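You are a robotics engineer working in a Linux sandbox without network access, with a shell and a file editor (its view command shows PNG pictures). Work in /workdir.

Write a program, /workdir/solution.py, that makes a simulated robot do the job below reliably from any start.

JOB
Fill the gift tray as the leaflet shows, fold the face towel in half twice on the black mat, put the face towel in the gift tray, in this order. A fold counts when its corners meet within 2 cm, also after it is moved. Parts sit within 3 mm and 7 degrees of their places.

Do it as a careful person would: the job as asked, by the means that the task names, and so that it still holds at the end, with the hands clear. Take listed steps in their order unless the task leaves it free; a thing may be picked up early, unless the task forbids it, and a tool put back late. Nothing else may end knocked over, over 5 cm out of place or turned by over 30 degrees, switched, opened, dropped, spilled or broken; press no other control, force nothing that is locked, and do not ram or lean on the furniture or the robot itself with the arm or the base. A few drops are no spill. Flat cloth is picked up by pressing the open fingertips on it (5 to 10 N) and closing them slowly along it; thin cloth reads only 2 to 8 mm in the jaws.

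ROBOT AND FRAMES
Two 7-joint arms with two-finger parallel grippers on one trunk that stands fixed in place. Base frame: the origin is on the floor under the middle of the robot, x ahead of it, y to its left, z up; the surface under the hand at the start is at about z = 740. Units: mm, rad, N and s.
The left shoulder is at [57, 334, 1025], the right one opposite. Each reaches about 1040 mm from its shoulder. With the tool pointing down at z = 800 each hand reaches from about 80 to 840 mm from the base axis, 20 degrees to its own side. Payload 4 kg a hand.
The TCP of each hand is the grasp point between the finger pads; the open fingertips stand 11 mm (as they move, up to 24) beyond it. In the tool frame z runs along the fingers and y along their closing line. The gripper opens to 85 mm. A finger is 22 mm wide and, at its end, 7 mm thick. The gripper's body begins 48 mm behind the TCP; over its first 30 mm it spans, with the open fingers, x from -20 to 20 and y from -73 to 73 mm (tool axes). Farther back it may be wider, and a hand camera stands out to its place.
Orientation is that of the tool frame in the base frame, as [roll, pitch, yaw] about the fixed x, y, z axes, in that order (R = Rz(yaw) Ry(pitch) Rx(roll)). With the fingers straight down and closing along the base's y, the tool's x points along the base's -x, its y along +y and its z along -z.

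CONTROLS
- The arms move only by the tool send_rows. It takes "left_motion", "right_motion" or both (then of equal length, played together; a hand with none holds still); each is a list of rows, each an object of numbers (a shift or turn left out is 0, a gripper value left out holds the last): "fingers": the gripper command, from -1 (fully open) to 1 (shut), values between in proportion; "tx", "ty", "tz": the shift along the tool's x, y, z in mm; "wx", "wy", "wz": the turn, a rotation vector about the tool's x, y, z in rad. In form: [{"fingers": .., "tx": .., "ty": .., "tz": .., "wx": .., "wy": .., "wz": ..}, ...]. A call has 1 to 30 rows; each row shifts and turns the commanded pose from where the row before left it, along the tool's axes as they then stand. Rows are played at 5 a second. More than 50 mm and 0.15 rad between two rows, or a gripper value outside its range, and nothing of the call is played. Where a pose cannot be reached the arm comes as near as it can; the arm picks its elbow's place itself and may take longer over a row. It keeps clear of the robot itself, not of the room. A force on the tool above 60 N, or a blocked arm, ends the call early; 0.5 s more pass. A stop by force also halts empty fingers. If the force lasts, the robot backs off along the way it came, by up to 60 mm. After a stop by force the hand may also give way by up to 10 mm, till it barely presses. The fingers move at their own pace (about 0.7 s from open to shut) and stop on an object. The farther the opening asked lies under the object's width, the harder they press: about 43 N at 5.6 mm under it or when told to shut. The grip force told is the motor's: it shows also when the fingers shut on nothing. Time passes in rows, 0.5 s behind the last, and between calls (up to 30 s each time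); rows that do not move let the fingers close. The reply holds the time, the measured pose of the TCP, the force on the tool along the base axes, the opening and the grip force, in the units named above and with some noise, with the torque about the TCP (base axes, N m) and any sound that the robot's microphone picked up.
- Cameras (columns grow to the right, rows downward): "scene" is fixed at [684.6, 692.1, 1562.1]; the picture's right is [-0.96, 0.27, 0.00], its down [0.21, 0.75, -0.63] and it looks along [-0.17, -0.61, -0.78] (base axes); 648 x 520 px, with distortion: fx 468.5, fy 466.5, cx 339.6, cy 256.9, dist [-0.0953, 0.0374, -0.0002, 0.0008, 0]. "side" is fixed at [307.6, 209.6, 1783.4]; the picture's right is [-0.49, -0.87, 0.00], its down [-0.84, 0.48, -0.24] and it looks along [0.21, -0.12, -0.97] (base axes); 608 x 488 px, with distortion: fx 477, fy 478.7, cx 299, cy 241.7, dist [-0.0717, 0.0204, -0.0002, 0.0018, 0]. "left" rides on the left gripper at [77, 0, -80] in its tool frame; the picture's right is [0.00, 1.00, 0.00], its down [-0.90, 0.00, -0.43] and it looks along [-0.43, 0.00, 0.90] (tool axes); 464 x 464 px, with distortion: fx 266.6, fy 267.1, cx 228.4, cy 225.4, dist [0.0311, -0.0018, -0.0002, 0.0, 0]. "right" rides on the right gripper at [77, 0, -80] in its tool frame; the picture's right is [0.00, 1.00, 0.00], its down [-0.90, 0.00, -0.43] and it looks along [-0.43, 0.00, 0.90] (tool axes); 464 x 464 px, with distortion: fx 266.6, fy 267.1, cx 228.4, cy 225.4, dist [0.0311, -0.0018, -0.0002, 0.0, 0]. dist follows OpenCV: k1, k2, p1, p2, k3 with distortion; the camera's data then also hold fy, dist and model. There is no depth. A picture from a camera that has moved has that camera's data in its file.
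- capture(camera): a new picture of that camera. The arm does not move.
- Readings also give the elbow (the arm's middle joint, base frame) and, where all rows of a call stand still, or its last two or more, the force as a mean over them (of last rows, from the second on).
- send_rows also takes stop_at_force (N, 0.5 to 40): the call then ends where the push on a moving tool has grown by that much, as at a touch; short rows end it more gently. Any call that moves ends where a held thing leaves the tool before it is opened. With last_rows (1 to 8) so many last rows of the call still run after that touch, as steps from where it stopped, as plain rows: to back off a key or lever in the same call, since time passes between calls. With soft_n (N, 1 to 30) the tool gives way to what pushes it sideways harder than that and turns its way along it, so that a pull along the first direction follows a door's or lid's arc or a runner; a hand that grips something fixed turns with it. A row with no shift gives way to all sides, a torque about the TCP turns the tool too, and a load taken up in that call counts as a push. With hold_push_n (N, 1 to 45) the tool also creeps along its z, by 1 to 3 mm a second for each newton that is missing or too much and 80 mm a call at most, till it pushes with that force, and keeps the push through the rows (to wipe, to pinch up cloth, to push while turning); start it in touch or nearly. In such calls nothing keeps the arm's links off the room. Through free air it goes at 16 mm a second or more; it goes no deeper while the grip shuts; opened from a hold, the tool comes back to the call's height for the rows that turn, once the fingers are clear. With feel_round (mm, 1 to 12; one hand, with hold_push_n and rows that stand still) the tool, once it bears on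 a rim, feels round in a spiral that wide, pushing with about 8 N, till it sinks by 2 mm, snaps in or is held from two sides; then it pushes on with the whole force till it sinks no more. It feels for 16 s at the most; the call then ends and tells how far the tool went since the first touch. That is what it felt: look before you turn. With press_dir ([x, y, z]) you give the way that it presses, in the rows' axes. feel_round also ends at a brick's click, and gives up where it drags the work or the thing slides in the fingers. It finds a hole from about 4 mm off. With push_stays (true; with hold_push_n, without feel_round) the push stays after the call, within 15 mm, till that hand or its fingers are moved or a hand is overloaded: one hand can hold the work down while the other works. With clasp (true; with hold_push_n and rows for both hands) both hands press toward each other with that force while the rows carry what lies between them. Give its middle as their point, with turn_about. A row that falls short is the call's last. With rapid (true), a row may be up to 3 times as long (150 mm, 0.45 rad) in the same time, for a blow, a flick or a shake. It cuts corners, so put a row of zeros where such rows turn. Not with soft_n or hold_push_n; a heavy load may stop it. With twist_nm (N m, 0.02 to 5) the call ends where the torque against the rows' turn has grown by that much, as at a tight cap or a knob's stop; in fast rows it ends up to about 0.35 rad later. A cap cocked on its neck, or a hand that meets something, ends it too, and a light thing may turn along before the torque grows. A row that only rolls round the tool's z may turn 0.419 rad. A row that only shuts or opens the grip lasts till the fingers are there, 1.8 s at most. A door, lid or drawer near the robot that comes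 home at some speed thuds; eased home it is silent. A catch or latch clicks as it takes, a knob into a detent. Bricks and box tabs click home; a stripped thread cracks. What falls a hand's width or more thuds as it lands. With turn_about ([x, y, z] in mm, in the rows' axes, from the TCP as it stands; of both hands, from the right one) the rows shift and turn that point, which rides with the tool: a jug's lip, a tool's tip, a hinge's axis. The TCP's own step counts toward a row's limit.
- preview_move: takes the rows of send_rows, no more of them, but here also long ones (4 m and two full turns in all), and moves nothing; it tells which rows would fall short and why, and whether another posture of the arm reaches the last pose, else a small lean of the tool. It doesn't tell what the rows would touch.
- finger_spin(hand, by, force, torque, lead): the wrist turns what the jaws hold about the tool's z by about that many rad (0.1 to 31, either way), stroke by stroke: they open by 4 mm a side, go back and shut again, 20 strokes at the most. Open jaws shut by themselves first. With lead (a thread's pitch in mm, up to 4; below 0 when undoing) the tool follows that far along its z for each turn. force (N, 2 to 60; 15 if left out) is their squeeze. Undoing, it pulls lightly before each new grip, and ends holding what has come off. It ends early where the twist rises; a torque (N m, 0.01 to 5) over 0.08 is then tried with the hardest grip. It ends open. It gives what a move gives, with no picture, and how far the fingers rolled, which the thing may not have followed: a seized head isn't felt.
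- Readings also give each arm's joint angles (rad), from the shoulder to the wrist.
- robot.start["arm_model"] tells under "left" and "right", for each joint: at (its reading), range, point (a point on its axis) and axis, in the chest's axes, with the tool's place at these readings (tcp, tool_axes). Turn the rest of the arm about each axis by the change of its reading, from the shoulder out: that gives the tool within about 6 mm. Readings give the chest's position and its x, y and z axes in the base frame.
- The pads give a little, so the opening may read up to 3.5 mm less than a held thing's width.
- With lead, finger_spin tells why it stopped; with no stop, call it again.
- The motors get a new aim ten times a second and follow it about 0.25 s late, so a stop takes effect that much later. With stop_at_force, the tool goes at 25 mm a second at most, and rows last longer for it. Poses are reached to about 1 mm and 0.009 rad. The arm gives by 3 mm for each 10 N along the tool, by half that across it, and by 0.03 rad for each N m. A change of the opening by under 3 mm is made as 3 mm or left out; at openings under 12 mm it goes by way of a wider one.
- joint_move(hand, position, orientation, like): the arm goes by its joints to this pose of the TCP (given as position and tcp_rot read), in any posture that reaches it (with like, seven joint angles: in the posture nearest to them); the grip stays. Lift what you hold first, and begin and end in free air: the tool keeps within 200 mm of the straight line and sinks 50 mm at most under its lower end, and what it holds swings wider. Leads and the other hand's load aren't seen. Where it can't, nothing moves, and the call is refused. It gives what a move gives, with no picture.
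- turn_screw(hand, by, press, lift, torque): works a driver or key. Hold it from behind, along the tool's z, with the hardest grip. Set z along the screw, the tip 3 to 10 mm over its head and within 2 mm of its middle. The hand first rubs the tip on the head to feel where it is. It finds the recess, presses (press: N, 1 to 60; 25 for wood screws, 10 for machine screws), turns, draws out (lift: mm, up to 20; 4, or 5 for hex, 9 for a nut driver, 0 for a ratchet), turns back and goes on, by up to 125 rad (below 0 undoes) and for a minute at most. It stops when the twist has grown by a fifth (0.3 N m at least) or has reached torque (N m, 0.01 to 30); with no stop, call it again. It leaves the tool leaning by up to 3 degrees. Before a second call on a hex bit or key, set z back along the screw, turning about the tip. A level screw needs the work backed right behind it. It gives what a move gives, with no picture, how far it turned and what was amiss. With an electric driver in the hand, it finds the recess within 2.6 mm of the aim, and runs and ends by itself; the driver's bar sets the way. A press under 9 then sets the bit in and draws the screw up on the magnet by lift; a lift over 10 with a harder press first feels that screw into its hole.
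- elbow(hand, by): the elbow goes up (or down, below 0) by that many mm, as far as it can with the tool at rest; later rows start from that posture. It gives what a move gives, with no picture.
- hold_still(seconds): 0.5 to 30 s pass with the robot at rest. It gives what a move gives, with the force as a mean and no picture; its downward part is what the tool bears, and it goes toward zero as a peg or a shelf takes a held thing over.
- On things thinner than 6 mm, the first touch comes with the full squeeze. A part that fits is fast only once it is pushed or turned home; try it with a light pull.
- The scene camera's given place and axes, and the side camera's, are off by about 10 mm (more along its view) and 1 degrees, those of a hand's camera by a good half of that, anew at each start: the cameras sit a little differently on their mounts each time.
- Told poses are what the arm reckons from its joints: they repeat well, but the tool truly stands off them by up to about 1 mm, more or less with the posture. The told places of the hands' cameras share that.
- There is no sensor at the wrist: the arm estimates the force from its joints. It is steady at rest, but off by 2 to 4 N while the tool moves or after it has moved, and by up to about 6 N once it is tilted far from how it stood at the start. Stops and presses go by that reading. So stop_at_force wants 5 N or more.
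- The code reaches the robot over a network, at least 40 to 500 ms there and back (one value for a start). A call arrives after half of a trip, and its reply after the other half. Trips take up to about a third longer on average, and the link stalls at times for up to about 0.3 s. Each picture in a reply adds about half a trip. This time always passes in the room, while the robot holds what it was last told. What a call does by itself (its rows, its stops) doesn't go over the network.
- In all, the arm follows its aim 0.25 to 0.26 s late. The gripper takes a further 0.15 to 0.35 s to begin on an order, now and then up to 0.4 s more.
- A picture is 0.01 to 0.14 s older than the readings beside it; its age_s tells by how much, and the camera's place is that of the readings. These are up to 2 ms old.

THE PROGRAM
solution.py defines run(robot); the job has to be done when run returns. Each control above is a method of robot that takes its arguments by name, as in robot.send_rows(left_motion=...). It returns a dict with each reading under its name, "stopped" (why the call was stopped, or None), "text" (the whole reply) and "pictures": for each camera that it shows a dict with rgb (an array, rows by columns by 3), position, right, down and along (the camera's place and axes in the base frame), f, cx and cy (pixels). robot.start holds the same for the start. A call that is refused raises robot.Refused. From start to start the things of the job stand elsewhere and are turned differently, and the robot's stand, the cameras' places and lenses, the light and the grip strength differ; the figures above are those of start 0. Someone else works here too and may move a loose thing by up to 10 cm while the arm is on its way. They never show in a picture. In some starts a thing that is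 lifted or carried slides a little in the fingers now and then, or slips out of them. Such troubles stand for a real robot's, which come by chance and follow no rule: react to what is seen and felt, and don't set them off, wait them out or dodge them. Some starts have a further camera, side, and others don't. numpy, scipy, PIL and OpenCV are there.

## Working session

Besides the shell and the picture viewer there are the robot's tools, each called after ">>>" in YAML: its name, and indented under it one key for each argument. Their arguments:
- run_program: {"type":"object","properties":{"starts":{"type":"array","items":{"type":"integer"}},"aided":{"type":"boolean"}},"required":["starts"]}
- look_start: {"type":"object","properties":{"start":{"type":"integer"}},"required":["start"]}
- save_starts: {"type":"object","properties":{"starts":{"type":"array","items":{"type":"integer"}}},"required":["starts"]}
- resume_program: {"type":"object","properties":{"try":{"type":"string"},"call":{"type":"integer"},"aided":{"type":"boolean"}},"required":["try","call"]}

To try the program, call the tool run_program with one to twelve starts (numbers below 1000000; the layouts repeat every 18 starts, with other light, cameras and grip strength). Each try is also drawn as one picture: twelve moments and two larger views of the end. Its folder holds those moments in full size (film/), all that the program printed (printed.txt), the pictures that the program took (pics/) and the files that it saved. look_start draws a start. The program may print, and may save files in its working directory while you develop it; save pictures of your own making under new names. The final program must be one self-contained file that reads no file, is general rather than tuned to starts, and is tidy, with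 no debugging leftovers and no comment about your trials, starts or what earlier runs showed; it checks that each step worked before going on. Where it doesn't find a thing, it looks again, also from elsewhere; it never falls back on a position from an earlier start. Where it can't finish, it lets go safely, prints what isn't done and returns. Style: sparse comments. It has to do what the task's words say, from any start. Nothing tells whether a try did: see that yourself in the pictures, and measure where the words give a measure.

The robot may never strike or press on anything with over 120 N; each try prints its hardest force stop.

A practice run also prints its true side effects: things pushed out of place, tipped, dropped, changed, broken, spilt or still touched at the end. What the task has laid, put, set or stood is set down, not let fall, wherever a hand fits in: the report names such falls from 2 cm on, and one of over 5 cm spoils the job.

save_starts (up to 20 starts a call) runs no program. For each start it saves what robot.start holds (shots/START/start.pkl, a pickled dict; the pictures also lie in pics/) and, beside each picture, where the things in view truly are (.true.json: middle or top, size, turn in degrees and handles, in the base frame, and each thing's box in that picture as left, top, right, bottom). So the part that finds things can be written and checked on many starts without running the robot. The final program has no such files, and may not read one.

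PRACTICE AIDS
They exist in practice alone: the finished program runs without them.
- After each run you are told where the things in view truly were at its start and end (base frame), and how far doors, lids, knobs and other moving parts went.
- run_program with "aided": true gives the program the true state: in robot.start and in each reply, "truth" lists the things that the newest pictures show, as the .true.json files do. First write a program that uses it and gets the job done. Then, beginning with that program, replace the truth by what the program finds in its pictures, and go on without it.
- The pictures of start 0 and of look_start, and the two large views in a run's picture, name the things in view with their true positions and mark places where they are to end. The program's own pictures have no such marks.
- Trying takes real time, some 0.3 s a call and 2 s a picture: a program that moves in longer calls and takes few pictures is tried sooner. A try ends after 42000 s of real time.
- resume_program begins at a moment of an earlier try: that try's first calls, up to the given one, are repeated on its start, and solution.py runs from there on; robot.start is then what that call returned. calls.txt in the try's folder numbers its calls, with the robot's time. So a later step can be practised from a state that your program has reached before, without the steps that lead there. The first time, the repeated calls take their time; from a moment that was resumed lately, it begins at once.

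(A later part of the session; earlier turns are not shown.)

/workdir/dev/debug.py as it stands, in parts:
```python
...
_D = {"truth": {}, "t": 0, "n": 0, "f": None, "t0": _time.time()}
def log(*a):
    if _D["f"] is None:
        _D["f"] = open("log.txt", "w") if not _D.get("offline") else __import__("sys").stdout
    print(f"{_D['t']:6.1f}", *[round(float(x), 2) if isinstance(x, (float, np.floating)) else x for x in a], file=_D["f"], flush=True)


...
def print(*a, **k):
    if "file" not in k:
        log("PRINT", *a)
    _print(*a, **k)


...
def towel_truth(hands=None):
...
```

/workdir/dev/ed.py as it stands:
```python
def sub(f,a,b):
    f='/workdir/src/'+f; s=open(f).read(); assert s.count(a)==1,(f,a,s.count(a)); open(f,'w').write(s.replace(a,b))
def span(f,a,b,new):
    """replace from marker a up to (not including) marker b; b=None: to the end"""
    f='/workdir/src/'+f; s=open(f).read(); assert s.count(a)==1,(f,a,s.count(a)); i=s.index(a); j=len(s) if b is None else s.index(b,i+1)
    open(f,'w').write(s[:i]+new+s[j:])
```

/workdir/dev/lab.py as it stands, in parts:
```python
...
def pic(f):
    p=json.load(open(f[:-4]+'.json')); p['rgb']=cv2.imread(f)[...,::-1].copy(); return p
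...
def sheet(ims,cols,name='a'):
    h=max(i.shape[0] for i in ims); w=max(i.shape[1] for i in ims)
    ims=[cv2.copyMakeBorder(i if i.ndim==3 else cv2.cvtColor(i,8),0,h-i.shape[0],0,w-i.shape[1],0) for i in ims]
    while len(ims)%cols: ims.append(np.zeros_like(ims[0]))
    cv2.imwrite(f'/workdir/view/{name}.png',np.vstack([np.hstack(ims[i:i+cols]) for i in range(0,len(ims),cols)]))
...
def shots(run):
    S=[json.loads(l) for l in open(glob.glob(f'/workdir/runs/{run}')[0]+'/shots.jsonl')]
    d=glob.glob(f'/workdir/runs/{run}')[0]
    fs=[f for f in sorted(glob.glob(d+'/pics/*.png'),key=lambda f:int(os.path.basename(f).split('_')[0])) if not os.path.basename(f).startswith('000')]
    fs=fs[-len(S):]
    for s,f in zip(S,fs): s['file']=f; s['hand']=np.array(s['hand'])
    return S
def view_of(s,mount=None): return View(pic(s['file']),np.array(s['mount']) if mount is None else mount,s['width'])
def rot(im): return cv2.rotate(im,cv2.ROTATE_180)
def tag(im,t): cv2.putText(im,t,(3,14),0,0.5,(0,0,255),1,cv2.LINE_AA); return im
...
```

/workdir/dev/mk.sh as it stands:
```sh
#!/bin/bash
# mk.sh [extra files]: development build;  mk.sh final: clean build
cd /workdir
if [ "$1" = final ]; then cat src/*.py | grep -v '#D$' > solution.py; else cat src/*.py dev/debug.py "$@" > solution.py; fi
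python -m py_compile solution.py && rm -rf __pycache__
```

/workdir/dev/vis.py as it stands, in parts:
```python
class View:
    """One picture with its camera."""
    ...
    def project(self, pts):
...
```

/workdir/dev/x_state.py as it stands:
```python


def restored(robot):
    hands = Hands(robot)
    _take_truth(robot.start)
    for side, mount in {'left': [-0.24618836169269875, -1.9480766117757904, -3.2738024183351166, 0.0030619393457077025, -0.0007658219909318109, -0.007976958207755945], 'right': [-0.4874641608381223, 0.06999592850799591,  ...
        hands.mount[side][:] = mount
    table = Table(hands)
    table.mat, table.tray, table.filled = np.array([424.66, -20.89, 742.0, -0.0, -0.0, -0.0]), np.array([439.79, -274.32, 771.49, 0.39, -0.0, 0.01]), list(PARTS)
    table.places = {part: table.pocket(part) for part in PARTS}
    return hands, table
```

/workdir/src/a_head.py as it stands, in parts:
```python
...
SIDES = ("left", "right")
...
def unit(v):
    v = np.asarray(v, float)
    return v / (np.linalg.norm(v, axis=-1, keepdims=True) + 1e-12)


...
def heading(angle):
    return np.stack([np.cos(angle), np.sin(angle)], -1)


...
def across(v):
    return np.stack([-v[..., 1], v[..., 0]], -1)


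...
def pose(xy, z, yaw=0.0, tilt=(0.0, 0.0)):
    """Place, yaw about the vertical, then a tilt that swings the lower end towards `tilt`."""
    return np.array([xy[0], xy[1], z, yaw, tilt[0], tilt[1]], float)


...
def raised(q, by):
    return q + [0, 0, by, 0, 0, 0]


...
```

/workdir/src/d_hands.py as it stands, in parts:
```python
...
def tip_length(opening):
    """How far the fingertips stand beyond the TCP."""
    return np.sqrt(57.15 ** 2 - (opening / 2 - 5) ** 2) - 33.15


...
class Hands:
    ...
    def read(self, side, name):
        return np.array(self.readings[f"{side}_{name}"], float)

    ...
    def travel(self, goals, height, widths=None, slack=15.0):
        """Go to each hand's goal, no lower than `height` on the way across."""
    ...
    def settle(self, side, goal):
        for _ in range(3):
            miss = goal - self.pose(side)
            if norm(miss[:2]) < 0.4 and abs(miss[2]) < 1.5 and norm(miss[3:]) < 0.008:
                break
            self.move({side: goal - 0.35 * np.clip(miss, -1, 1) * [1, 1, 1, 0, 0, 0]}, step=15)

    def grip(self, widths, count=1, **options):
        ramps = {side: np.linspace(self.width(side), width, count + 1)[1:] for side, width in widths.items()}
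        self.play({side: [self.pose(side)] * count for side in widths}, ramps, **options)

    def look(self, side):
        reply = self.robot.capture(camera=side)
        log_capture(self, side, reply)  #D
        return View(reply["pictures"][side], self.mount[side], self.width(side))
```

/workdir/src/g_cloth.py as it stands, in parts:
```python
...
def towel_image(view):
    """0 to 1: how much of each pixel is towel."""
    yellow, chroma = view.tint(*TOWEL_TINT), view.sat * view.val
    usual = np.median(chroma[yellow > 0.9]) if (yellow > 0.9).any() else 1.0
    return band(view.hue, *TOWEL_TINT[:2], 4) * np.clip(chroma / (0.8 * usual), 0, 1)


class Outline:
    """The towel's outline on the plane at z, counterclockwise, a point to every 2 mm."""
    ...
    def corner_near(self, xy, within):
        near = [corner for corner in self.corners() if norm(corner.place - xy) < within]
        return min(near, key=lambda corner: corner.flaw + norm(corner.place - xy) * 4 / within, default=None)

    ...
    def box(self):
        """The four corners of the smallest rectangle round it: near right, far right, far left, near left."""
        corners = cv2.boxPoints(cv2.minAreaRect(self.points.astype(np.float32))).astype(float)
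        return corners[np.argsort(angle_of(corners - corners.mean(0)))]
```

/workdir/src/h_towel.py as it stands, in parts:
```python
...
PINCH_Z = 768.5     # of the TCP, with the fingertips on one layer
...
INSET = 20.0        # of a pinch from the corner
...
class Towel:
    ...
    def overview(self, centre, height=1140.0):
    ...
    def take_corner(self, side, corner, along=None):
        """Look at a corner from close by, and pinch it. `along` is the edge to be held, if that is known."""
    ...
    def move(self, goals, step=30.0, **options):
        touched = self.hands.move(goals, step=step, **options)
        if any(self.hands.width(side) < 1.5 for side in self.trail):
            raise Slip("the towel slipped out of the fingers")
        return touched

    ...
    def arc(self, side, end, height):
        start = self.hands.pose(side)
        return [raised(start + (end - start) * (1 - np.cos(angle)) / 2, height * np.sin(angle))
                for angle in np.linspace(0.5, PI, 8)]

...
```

View /workdir/view/a.png

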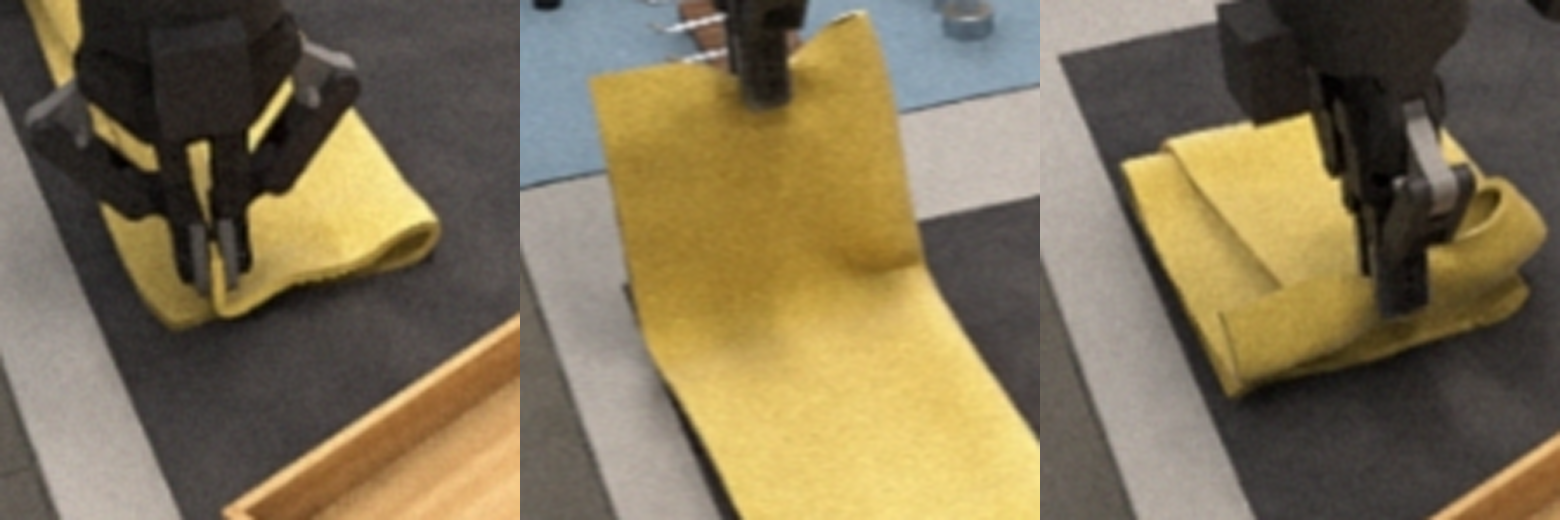

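```bash
cd /workdir && cat > dev/x_t2.py <<'E'

def tc(hands):
    towel_truth(hands)
    return np.array(_D["truth"]["face towel"]["own_corners"])


def run(robot):
    hands, table = restored(robot)
    side = "left"
    before = tc(hands)
    log("start", before.tolist())
    # place, floor, tip height over the floor, shift
    for xy, floor, h, shift, width in (((300, 215), 740, 11, (12, 0), 0), ((310, 215), 740, 9, (12, 0), 0), ((310, 215), 740, 7, (12, 0), 0),
                                ((320, 170), 742, 9, (12, 0), 0), ((320, 170), 742, 7, (12, 0), 0), ((300, 170), 742, 8, (-12, 0), 0),
                                ((300, -80), 742, 9, (10, 0), 0), ((300, -80), 742, 8, (0, 10), 0)):
        q = pose(xy, floor + h + tip_length(width), 1.57)
        hands.travel({side: raised(q, 15)}, 800, {side: width})
        hands.settle(side, raised(q, 15))
        hands.move({side: q}, step=4)
        z, f = hands.pose(side)[2] - q[2], hands.read(side, "ft_force")
        hands.move({side: q + np.r_[shift, 0, 0, 0, 0]}, step=3)
        z2, f2, went = hands.pose(side)[2] - q[2], hands.read(side, "ft_force"), hands.pose(side)[:2] - xy
        hands.move({side: raised(hands.pose(side), 40)}, step=15)
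        after = tc(hands)
        log("drag", xy, h, shift, "z", z, z2, f, f2, "went", went, "ABCD", (after - before).astype(int).tolist())
        before = after
    Towel(table).overview(np.array([380., 60]))
E
dev/mk.sh dev/x_state.py dev/x_t2.py
```

```text
(no output)
```

>>> resume_program:
  try: "015_start2"
  call: 304
  aided: true

```text
start 2: the program ran to its end; ended at 741 s after 56 calls; force stops 0; side effects: none; picture: runs/016_start2/film.png
truly, at the start (base frame, mm): gift tray middle [440.0, -274.0, 757.0], turned -68.0 degrees; face cream jar middle [258.0, 226.0, 762.0], turned 107.0 degrees; serum bottle middle [610.0, 88.0, 784.0], turned 80.0 degrees; wrapped soap middle [486.0, 246.0, 765.0], turned -91.0 degrees; lip balm middle [695.0, 143.0, 773.0], turned -59.0 degrees; roll-on perfume middle [684.0, 216.0, 780.0], turned -34.0 degrees; face towel middle [419.0, 46.0, 761.0], its own corners [[342.0, 9.0, 745.0], [441.0, -55.0, 748.0], [524.0, 168.0, 746.0], [299.0, 73.0, 745.0]], 36% lying open; black mat top [425.0, -20.0, 742.0], turned 90.0 degrees; gift tray top [410.0, -286.0, 746.0], turned 112.0 degrees; gift tray leaflet middle [768.0, -112.0, 873.0], turned -94.0 degrees; saddle hook middle [356.0, 385.0, 771.0], turned -90.0 degrees; rack post middle [505.0, 405.0, 818.0], turned 90.0 degrees; saddle hook middle [356.0, 430.0, 771.0], turned -90.0 degrees; beige foundation bottle middle [488.0, -555.0, 776.0], turned -90.0 degrees; cream foundation bottle middle [554.0, -555.0, 776.0], turned -90.0 degrees; hook holder middle [377.0, 430.0, 760.0], turned -90.0 degrees
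truly, at the end (base frame, mm): gift tray middle [440.0, -274.0, 757.0], turned -68.0 degrees; face cream jar middle [525.0, -168.0, 777.0], turned -142.0 degrees; serum bottle middle [578.0, -300.0, 797.0], turned -138.0 degrees; wrapped soap middle [553.0, -237.0, 779.0], turned 113.0 degrees; lip balm middle [541.0, -209.0, 788.0], turned 35.0 degrees; roll-on perfume middle [564.0, -267.0, 794.0], turned -9.0 degrees; face towel middle [346.0, 67.0, 748.0], its own corners [[276.0, -96.0, 745.0], [265.0, -105.0, 745.0], [290.0, 246.0, 743.0], [331.0, 250.0, 743.0]], 54% lying open; black mat top [425.0, -20.0, 742.0], turned 90.0 degrees; gift tray top [410.0, -286.0, 746.0], turned 112.0 degrees; yellow nail polish middle [356.0, -555.0, 774.0], turned -90.0 degrees; blue nail polish middle [422.0, -555.0, 774.0], turned -90.0 degrees; lipstick cap middle [290.0, -555.0, 760.0], turned 90.0 degrees; beige foundation bottle middle [488.0, -555.0, 776.0], turned -90.0 degrees; lipstick cap middle [356.0, -620.0, 760.0], turned 90.0 degrees; teal nail polish middle [422.0, -620.0, 774.0], turned -90.0 degrees; lipstick cap middle [290.0, -620.0, 760.0], turned 90.0 degrees
```

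```bash
cd /workdir && cut -c1-260 runs/016_start2/log.txt
```

```text
 668.4 start [[275.0, -106.0, 745.0], [265.0, -115.0, 745.0], [238.0, 232.0, 743.0], [280.0, 246.0, 743.0]]
 678.2 drag (300, 215) 11 (12, 0) z 0.22 0.02 [0.1 0.5 1.3] [-0.9  0.5  0.2] went [12.4 -0.1] ABCD [[0, 0, 0], [0, 0, 0], [12, 6, 0], [12, 1, 0]]
 684.5 drag (310, 215) 9 (12, 0) z 0.42 0.02 [-1.3  0.4  2.4] [0.2 0.5 1.7] went [11.4  0.1] ABCD [[0, 0, 0], [0, 0, 0], [11, 3, 0], [11, 2, 0]]
 690.7 drag (310, 215) 7 (12, 0) z 0.92 0.52 [-0.3  0.2  4.4] [-1.1  0.1  6.2] went [11.5  0.2] ABCD [[-2, 2, 0], [-2, 2, 0], [11, 3, 0], [10, 1, 0]]
 700.5 drag (320, 170) 9 (12, 0) z -0.18 -0.38 [0.  0.1 2. ] [-1.   0.4  1.4] went [11.4  0.4] ABCD [[-1, 3, 0], [-1, 3, 0], [9, 1, 0], [9, 0, 0]]
 709.0 drag (320, 170) 7 (12, 0) z 0.32 0.22 [-0.7  0.6  4. ] [-1.7  1.2  4.7] went [11.3 -0.3] ABCD [[-2, 2, 0], [-2, 3, 0], [9, 1, 0], [9, 0, 0]]
 716.5 drag (300, 170) 8 (-12, 0) z 0.62 0.42 [-1.7  1.3  0.9] [-1.   1.4  1.9] went [-11.6   0. ] ABCD [[0, 0, 0], [0, 0, 0], [0, 0, 0], [0, 0, 0]]
 726.9 drag (300, -80) 9 (10, 0) z 0.42 0.22 [-0.6  0.   1.7] [-1.4  1.7  2.1] went [ 9.8 -0.9] ABCD [[8, -2, 0], [8, -2, 0], [0, 0, 0], [0, 0, 0]]
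 736.3 drag (300, -80) 8 (0, 10) z 0.62 0.12 [0.2 0.5 1.8] [-0.4 -1.3  3.2] went [-0.2  9.7] ABCD [[-2, 5, 0], [-3, 4, 0], [0, 0, 0], [0, 0, 0]]
 740.4 overview 49592.32 [[254, -109], [401, -124], [437, 239], [290, 254]] [<290,243 @-48 f1.5>, <262,-110 @40 f2.7>, <396,-123 @131 f2.7>, <438,238 @-140 f2.9>] TRUE [[276,-96,745],[265,-105,745],[290,246,743],[331,250,743]] open 0.54 top 761.0 sides [14,352
```

```bash
cd /workdir && cat > dev/x_t3.py <<'E'

def run(robot):
    hands, table = restored(robot)
    t = Towel(table)
    outline = t.outline("left")
    corners = [outline.corner_near(xy, 30) for xy in outline.box()]
    ends, backs = {}, {}
    for side, far, near, other in (("left", 2, 3, 1), ("right", 1, 0, 2)):
        along = unit(corners[other].place - corners[far].place)
        t.take_corner(side, corners[far], along)
        log("pinched", hands.pose(side), towel_truth(hands))
        backs[side] = back = unit(corners[far].place - corners[near].place)
        ends[side] = pose(corners[near].place + INSET * along + 55 * back, PINCH_Z + 10, hands.pose(side)[3])
    t.move({side: [raised(hands.pose(side), 8), raised(hands.pose(side), 8) + np.r_[15 * backs[side], 0, 0, 0, 0]] for side in SIDES}, 8)
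    log("taut", hands.pose("left")[:3], hands.pose("right")[:3], towel_truth(hands))
    for side in SIDES:
        hands.look(side)
    arcs = {side: t.arc(side, ends[side] + np.r_[15 * backs[side], 0, 0, 0, 0], 80) for side in SIDES}
    for a, b in ((0, 4), (4, 6), (6, 8)):
        t.move({side: arcs[side][a:b] for side in SIDES}, 15)
        log("arc", hands.pose("left")[:3], hands.pose("right")[:3], towel_truth(hands))
        for side in SIDES:
            hands.look(side)
    for w in (12, 24, 45):
        hands.grip(dict.fromkeys(SIDES, w), 3)
        log("open", w, towel_truth(hands))
    for side in SIDES:
        hands.look(side)
    t.trail.clear()
    for up in (10, 20, 80):
        hands.move({side: raised(hands.pose(side), up) for side in SIDES}, step=10)
        log("up", up, towel_truth(hands))
    for side in SIDES:
        hands.look(side)
E
dev/mk.sh dev/x_state.py dev/x_t3.py
```

```text
(no output)
```

>>> resume_program:
  try: "015_start2"
  call: 286
  aided: true

```text
start 2: the program ran to its end; ended at 685 s after 45 calls; force stops 0; side effects: none; picture: runs/017_start2/film.png
truly, at the start (base frame, mm): gift tray middle [440.0, -274.0, 757.0], turned -68.0 degrees; face cream jar middle [258.0, 226.0, 762.0], turned 107.0 degrees; serum bottle middle [610.0, 88.0, 784.0], turned 80.0 degrees; wrapped soap middle [486.0, 246.0, 765.0], turned -91.0 degrees; lip balm middle [695.0, 143.0, 773.0], turned -59.0 degrees; roll-on perfume middle [684.0, 216.0, 780.0], turned -34.0 degrees; face towel middle [419.0, 46.0, 761.0], its own corners [[342.0, 9.0, 745.0], [441.0, -55.0, 748.0], [524.0, 168.0, 746.0], [299.0, 73.0, 745.0]], 36% lying open; black mat top [425.0, -20.0, 742.0], turned 90.0 degrees; gift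 tray top [410.0, -286.0, 746.0], turned 112.0 degrees; gift tray leaflet middle [768.0, -112.0, 873.0], turned -94.0 degrees; saddle hook middle [356.0, 385.0, 771.0], turned -90.0 degrees; rack post middle [505.0, 405.0, 818.0], turned 90.0 degrees; saddle hook middle [356.0, 430.0, 771.0], turned -90.0 degrees; beige foundation bottle middle [488.0, -555.0, 776.0], turned -90.0 degrees; cream foundation bottle middle [554.0, -555.0, 776.0], turned -90.0 degrees; hook holder middle [377.0, 430.0, 760.0], turned -90.0 degrees
truly, at the end (base frame, mm): gift tray middle [440.0, -274.0, 757.0], turned -68.0 degrees; face cream jar middle [525.0, -168.0, 777.0], turned -142.0 degrees; serum bottle middle [578.0, -300.0, 797.0], turned -138.0 degrees; wrapped soap middle [553.0, -237.0, 779.0], turned 113.0 degrees; lip balm middle [541.0, -209.0, 788.0], turned 35.0 degrees; roll-on perfume middle [564.0, -267.0, 794.0], turned -9.0 degrees; face towel middle [362.0, 69.0, 748.0], its own corners [[291.0, -107.0, 747.0], [314.0, -110.0, 749.0], [300.0, 241.0, 755.0], [308.0, 250.0, 743.0]], 52% lying open; black mat top [425.0, -20.0, 742.0], turned 90.0 degrees; gift tray top [410.0, -286.0, 746.0], turned 112.0 degrees; saddle hook middle [356.0, 385.0, 771.0], turned -90.0 degrees; saddle hook middle [356.0, 430.0, 771.0], turned -90.0 degrees; hook holder middle [377.0, 430.0, 760.0], turned -90.0 degrees; rack post middle [505.0, 405.0, 818.0], turned 90.0 degrees; saddle hook middle [356.0, 475.0, 771.0], turned -90.0 degrees; gift tray leaflet middle [768.0, -112.0, 873.0], turned -94.0 degrees
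```

```bash
cd /workdir && cut -c1-260 runs/017_start2/log.txt; cat > dev/t_raw.py <<'E'
# t_raw.py RUN 'python index list or slice' : raw pictures, scene ones cropped on the towel
exec(open('/workdir/dev/lab.py').read())
size=int(os.environ.get('SZ',300)); cols=int(os.environ.get('COLS',5)); crop=int(os.environ.get('CROP',170))
ims=[]
for arg in sys.argv[1:]:
    run,_,sel=arg.partition(':')
    S=shots(run); only=os.environ.get('ONLY')
    if only: S=[s for s in S if s['side'][0] in only]
    if sel: S=eval(f'[S[i] for i in [{sel}]]') if ':' not in sel else eval(f'S[{sel}]')
    for s in S:
        im=cv2.imread(s['file'])
        if s['side']=='scene':
            v=View(pic(s['file']),np.zeros(6)); uv=v.project(np.array(s['truth']['face towel']['centre']))
            im=cv2.getRectSubPix(im,(crop,crop),tuple(map(float,uv)))
        else: im=rot(im)
        ims.append(tag(cv2.resize(im,(size,size),interpolation=cv2.INTER_AREA if im.shape[0]>size else cv2.INTER_CUBIC),f"{s['t']:.0f}{s['side'][0]}"))
sheet(ims,cols); print(len(ims))
E
ONLY=lr SZ=380 COLS=4 python dev/t_raw.py 017_start2:3:
```

```text
 631.5 corner left <524,250 @-129 f1.0> <525,252 @-130 f1.5> nearest C off [-1. -0.] z 745.0
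 638.6    pinch left [513.1 231.1 766.9] [0. 0.] 4.3 28.9
 638.6 pinched [512.2  230.2  768.4    1.62   0.    -0.01] TRUE [[274,-106,747],[518,-103,757],[513,251,742],[286,247,743]] open 0.96 top 757.0 sides [244,354,227,353]
 641.9 corner right <523,-111 @130 f1.7> <520,-108 @128 f1.2> nearest B off [ 2. -5.] z 757.0
 654.2    pinch right [508.1 -86.3 768.8] [ 0. -0.] 6.9 14.4
 654.2 pinched [508.5  -84.7  770.2   -1.69   0.     0.  ] TRUE [[281,-110,747],[507,-91,770],[513,250,742],[286,247,743]] open 0.97 top 770.0 sides [228,342,227,357]
 656.1 taut [527.  230.9 776.3] [522.5 -86.  774.4] TRUE [[293,-108,746],[522,-92,774],[528,251,750],[301,249,743]] open 0.96 top 774.0 sides [231,344,227,357]
 660.1 arc [428.  226.9 857.2] [429.3 -90.2 855.3] TRUE [[293,-108,747],[429,-96,855],[429,247,831],[301,249,743]] open 0.61 top 855.0 sides [174,344,155,357]
 663.0 arc [366.1 223.1 832.3] [369.8 -92.7 832.4] TRUE [[293,-108,747],[369,-99,832],[367,244,806],[301,249,743]] open 0.53 top 832.0 sides [114,344,91,357]
 665.7 arc [339.3 222.9 779.3] [345.5 -94.2 780. ] TRUE [[292,-107,747],[345,-100,780],[340,243,753],[307,249,743]] open 0.52 top 780.0 sides [63,344,35,356]
 673.4 open 12 TRUE [[291,-107,747],[341,-106,783],[342,243,755],[310,250,743]] open 0.52 top 783.0 sides [62,350,35,358]
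 675.3 open 24 TRUE [[291,-107,747],[335,-106,783],[348,237,762],[309,250,743]] open 0.52 top 783.0 sides [57,344,45,357]
 677.6 open 45 TRUE [[291,-107,747],[325,-106,777],[320,237,782],[309,249,743]] open 0.52 top 782.0 sides [45,343,42,356]
 679.5 up 10 TRUE [[291,-107,747],[324,-106,776],[320,237,781],[309,249,743]] open 0.52 top 781.0 sides [44,343,41,356]
 681.2 up 20 TRUE [[291,-107,747],[314,-110,749],[300,241,755],[308,250,743]] open 0.52 top 760.0 sides [23,351,17,357]
 684.1 up 80 TRUE [[291,-107,747],[314,-110,749],[300,241,755],[308,250,743]] open 0.52 top 760.0 sides [23,351,17,357]
12
```

View /workdir/view/a.png

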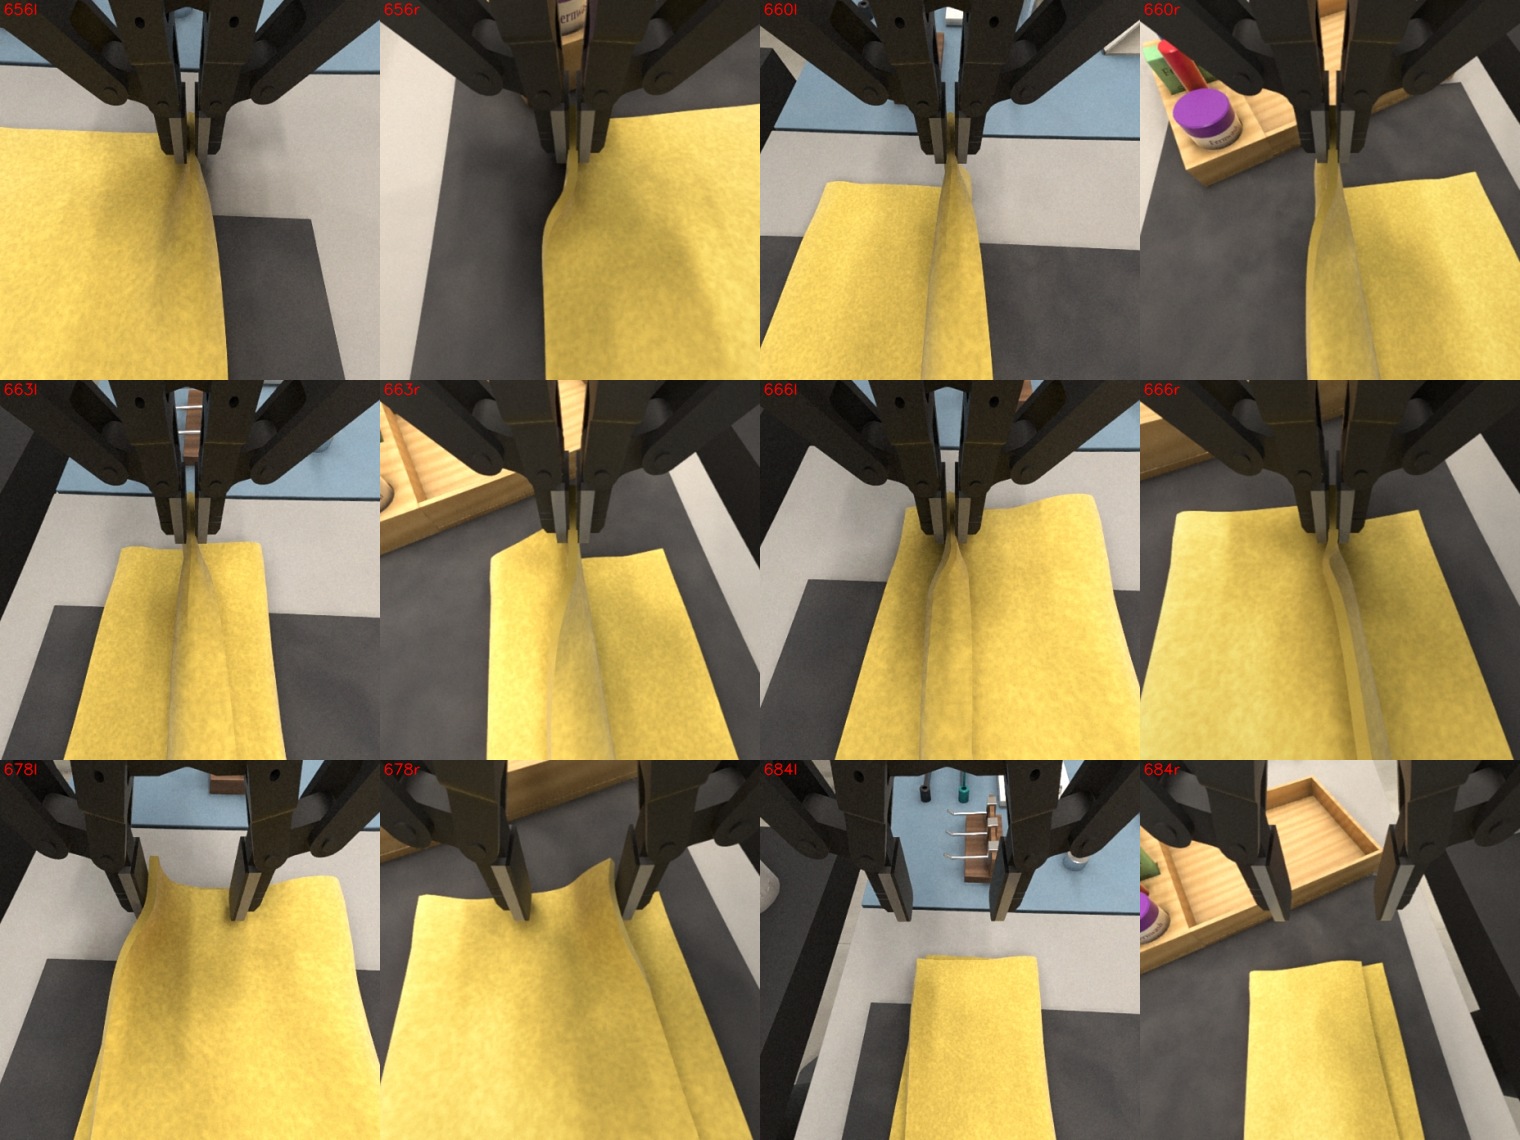

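```bash
cd /workdir && python - <<'E'
exec(open('/workdir/dev/ed.py').read())
sub('g_cloth.py','np.clip(chroma / (0.8 * usual), 0, 1)','np.clip(chroma / min(0.8 * usual, 0.3), 0, 1)')
E
cat > /tmp/w.py <<'E'
exec(open('/workdir/dev/lab.py').read())
S=[s for s in shots('017_start2') if s['side']!='scene']
for s in S[3:]:
    v=view_of(s); h=s['hand']; o=Outline(v,h[:2])
    along=-heading(h[3]); back=across(along)*np.sign(across(along)[0])
    off=o.points[o.seen]-h[:2]; a,b=off@along,off@back
    out=[]
    for lo,hi in ((-15,5),(5,30),(30,55)):
        m=(a>lo)&(a<hi)
        out.append([round(float(np.median(b[m&k])),1) if (m&k).any() else None for k in (b<-12,b>25)])
    c=np.array(s['truth']['face towel']['own_corners']); n,f=(c[3],c[2]) if s['side']=='left' else (c[0],c[1])
    print(s['t'],s['side'],h[:3],out,'true near',((n[:2]-h[:2])@back).round(1),((n[:2]-h[:2])@along).round(1),'top',((f[:2]-h[:2])@back).round(1), [c for c in o.corners()[:3]])
E
python /tmp/w.py; python - <<'E'
import json,glob,numpy as np
for i in range(18):
    fs=glob.glob(f'/workdir/shots/{i}/pics/*scene.true.json')
    d=json.load(open(fs[0])); th=d if isinstance(d,list) else d.get('things',d)
    T={t['name']+('_top' if 'top' in t else ''):t for t in th}
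    m=np.array(T['black mat_top']['top']); t=T['gift tray']; c=np.array(t['centre']); y=np.deg2rad(t['yaw'])+np.pi/2
    if np.array([np.cos(y),np.sin(y)])@(c[:2]-T['gift tray_top']['top'][:2])<0: y+=np.pi
    print(i,m[:2],'tray',c[:2],(c-m)[:2],round((y+np.pi)%(2*np.pi)-np.pi,2))
E
```

```text
656.1 left [527.  230.9 776.3] [[None, None], [None, None], [None, None]] true near -224.9 -28.7 top 1.9 []
656.1 right [522.5 -86.  774.4] [[None, None], [None, None], [None, None]] true near -225.2 -49.5 top 0.2 []
660.1 left [428.  226.9 857.2] [[-127.9, None], [-130.6, None], [-134.6, None]] true near -125.9 -27.8 top 1.9 [<301,252 @-48 f2.3>]
660.1 right [429.3 -90.2 855.3] [[-138.1, None], [-142.4, None], [-144.1, None]] true near -133.1 -34.2 top 0.4 [<292,-110 @49 f1.6>]
663.0 left [366.1 223.1 832.3] [[-65.5, 61.1], [-69.5, 60.1], [-72.4, 58.4]] true near -63.9 -28.8 top 1.8 [<302,251 @-49 f2.4>, <424,259 @-127 f8.3>]
663.0 right [369.8 -92.7 832.4] [[-78.4, 66.8], [-82.8, 62.4], [-85.8, 59.3]] true near -74.4 -24.5 top -0.0 [<291,-110 @47 f1.1>, <437,-123 @145 f6.6>]
665.7 left [339.3 222.9 779.3] [[None, 94.7], [-35.4, 92.0], [-40.3, 87.8]] true near -31.1 -27.5 top 1.6 [<433,265 @-129 f9.4>]
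665.7 right [345.5 -94.2 780. ] [[-54.2, 92.6], [-57.0, 88.2], [-60.1, 83.4]] true near -51.5 -19.3 top 0.2 [<438,-126 @135 f2.8>]
677.6 left [339.8 222.8 779.1] [[None, 96.9], [-42.1, 93.6], [-44.9, 88.6]] true near -29.5 -27.6 top -19.1 []
677.6 right [345.7 -94.5 781.1] [[-55.1, 92.5], [-57.4, 88.1], [-61.7, 84.8]] true near -52.7 -19.2 top -19.1 [<436,-124 @127 f7.8>]
684.1 left [339.9 222.9 888.9] [[-41.4, 93.1], [-42.4, 90.5], [-42.3, 87.8]] true near -30.6 -28.5 top -39.0 [<298,248 @-43 f2.6>, <433,255 @-132 f3.7>]
684.1 right [345.5 -94.4 889.3] [[-54.8, 68.3], [-58.6, 82.2], [-61.7, 78.5]] true near -52.5 -19.2 top -29.3 [<432,-116 @135 f2.0>, <291,-102 @35 f7.2>]
0 [575. 130.] tray [ 573. -137.] [  -2. -267.] -1.5
1 [575. -20.] tray [ 627. -392.] [  52. -372.] -0.05
2 [425. -20.] tray [ 440. -274.] [  15. -254.] 0.38
3 [525. 130.] tray [ 522. -100.] [  -3. -230.] -1.64
4 [575. 130.] tray [ 593. -261.] [  18. -391.] 3.07
5 [575.  80.] tray [ 580. -205.] [   5. -285.] -2.81
6 [525.  80.] tray [ 542. -226.] [  17. -306.] 2.95
7 [525. -20.] tray [ 547. -275.] [  22. -255.] 2.32
8 [425. -20.] tray [ 439. -332.] [  14. -312.] -0.3
9 [425.  30.] tray [ 443. -302.] [  18. -332.] 3.09
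10 [525.  80.] tray [ 527. -235.] [   2. -315.] -1.31
11 [575.  30.] tray [ 585. -238.] [  10. -268.] 1.36
12 [425. -20.] tray [ 400. -268.] [ -25. -248.] -1.41
13 [575. 130.] tray [ 568. -149.] [  -7. -279.] -0.86
14 [425.  80.] tray [ 454. -187.] [  29. -267.] -2.22
15 [475. -20.] tray [ 464. -341.] [ -11. -321.] -2.22
16 [575.  30.] tray [ 570. -228.] [  -5. -258.] 0.51
17 [525.  80.] tray [ 540. -208.] [  15. -288.] 2.01
```

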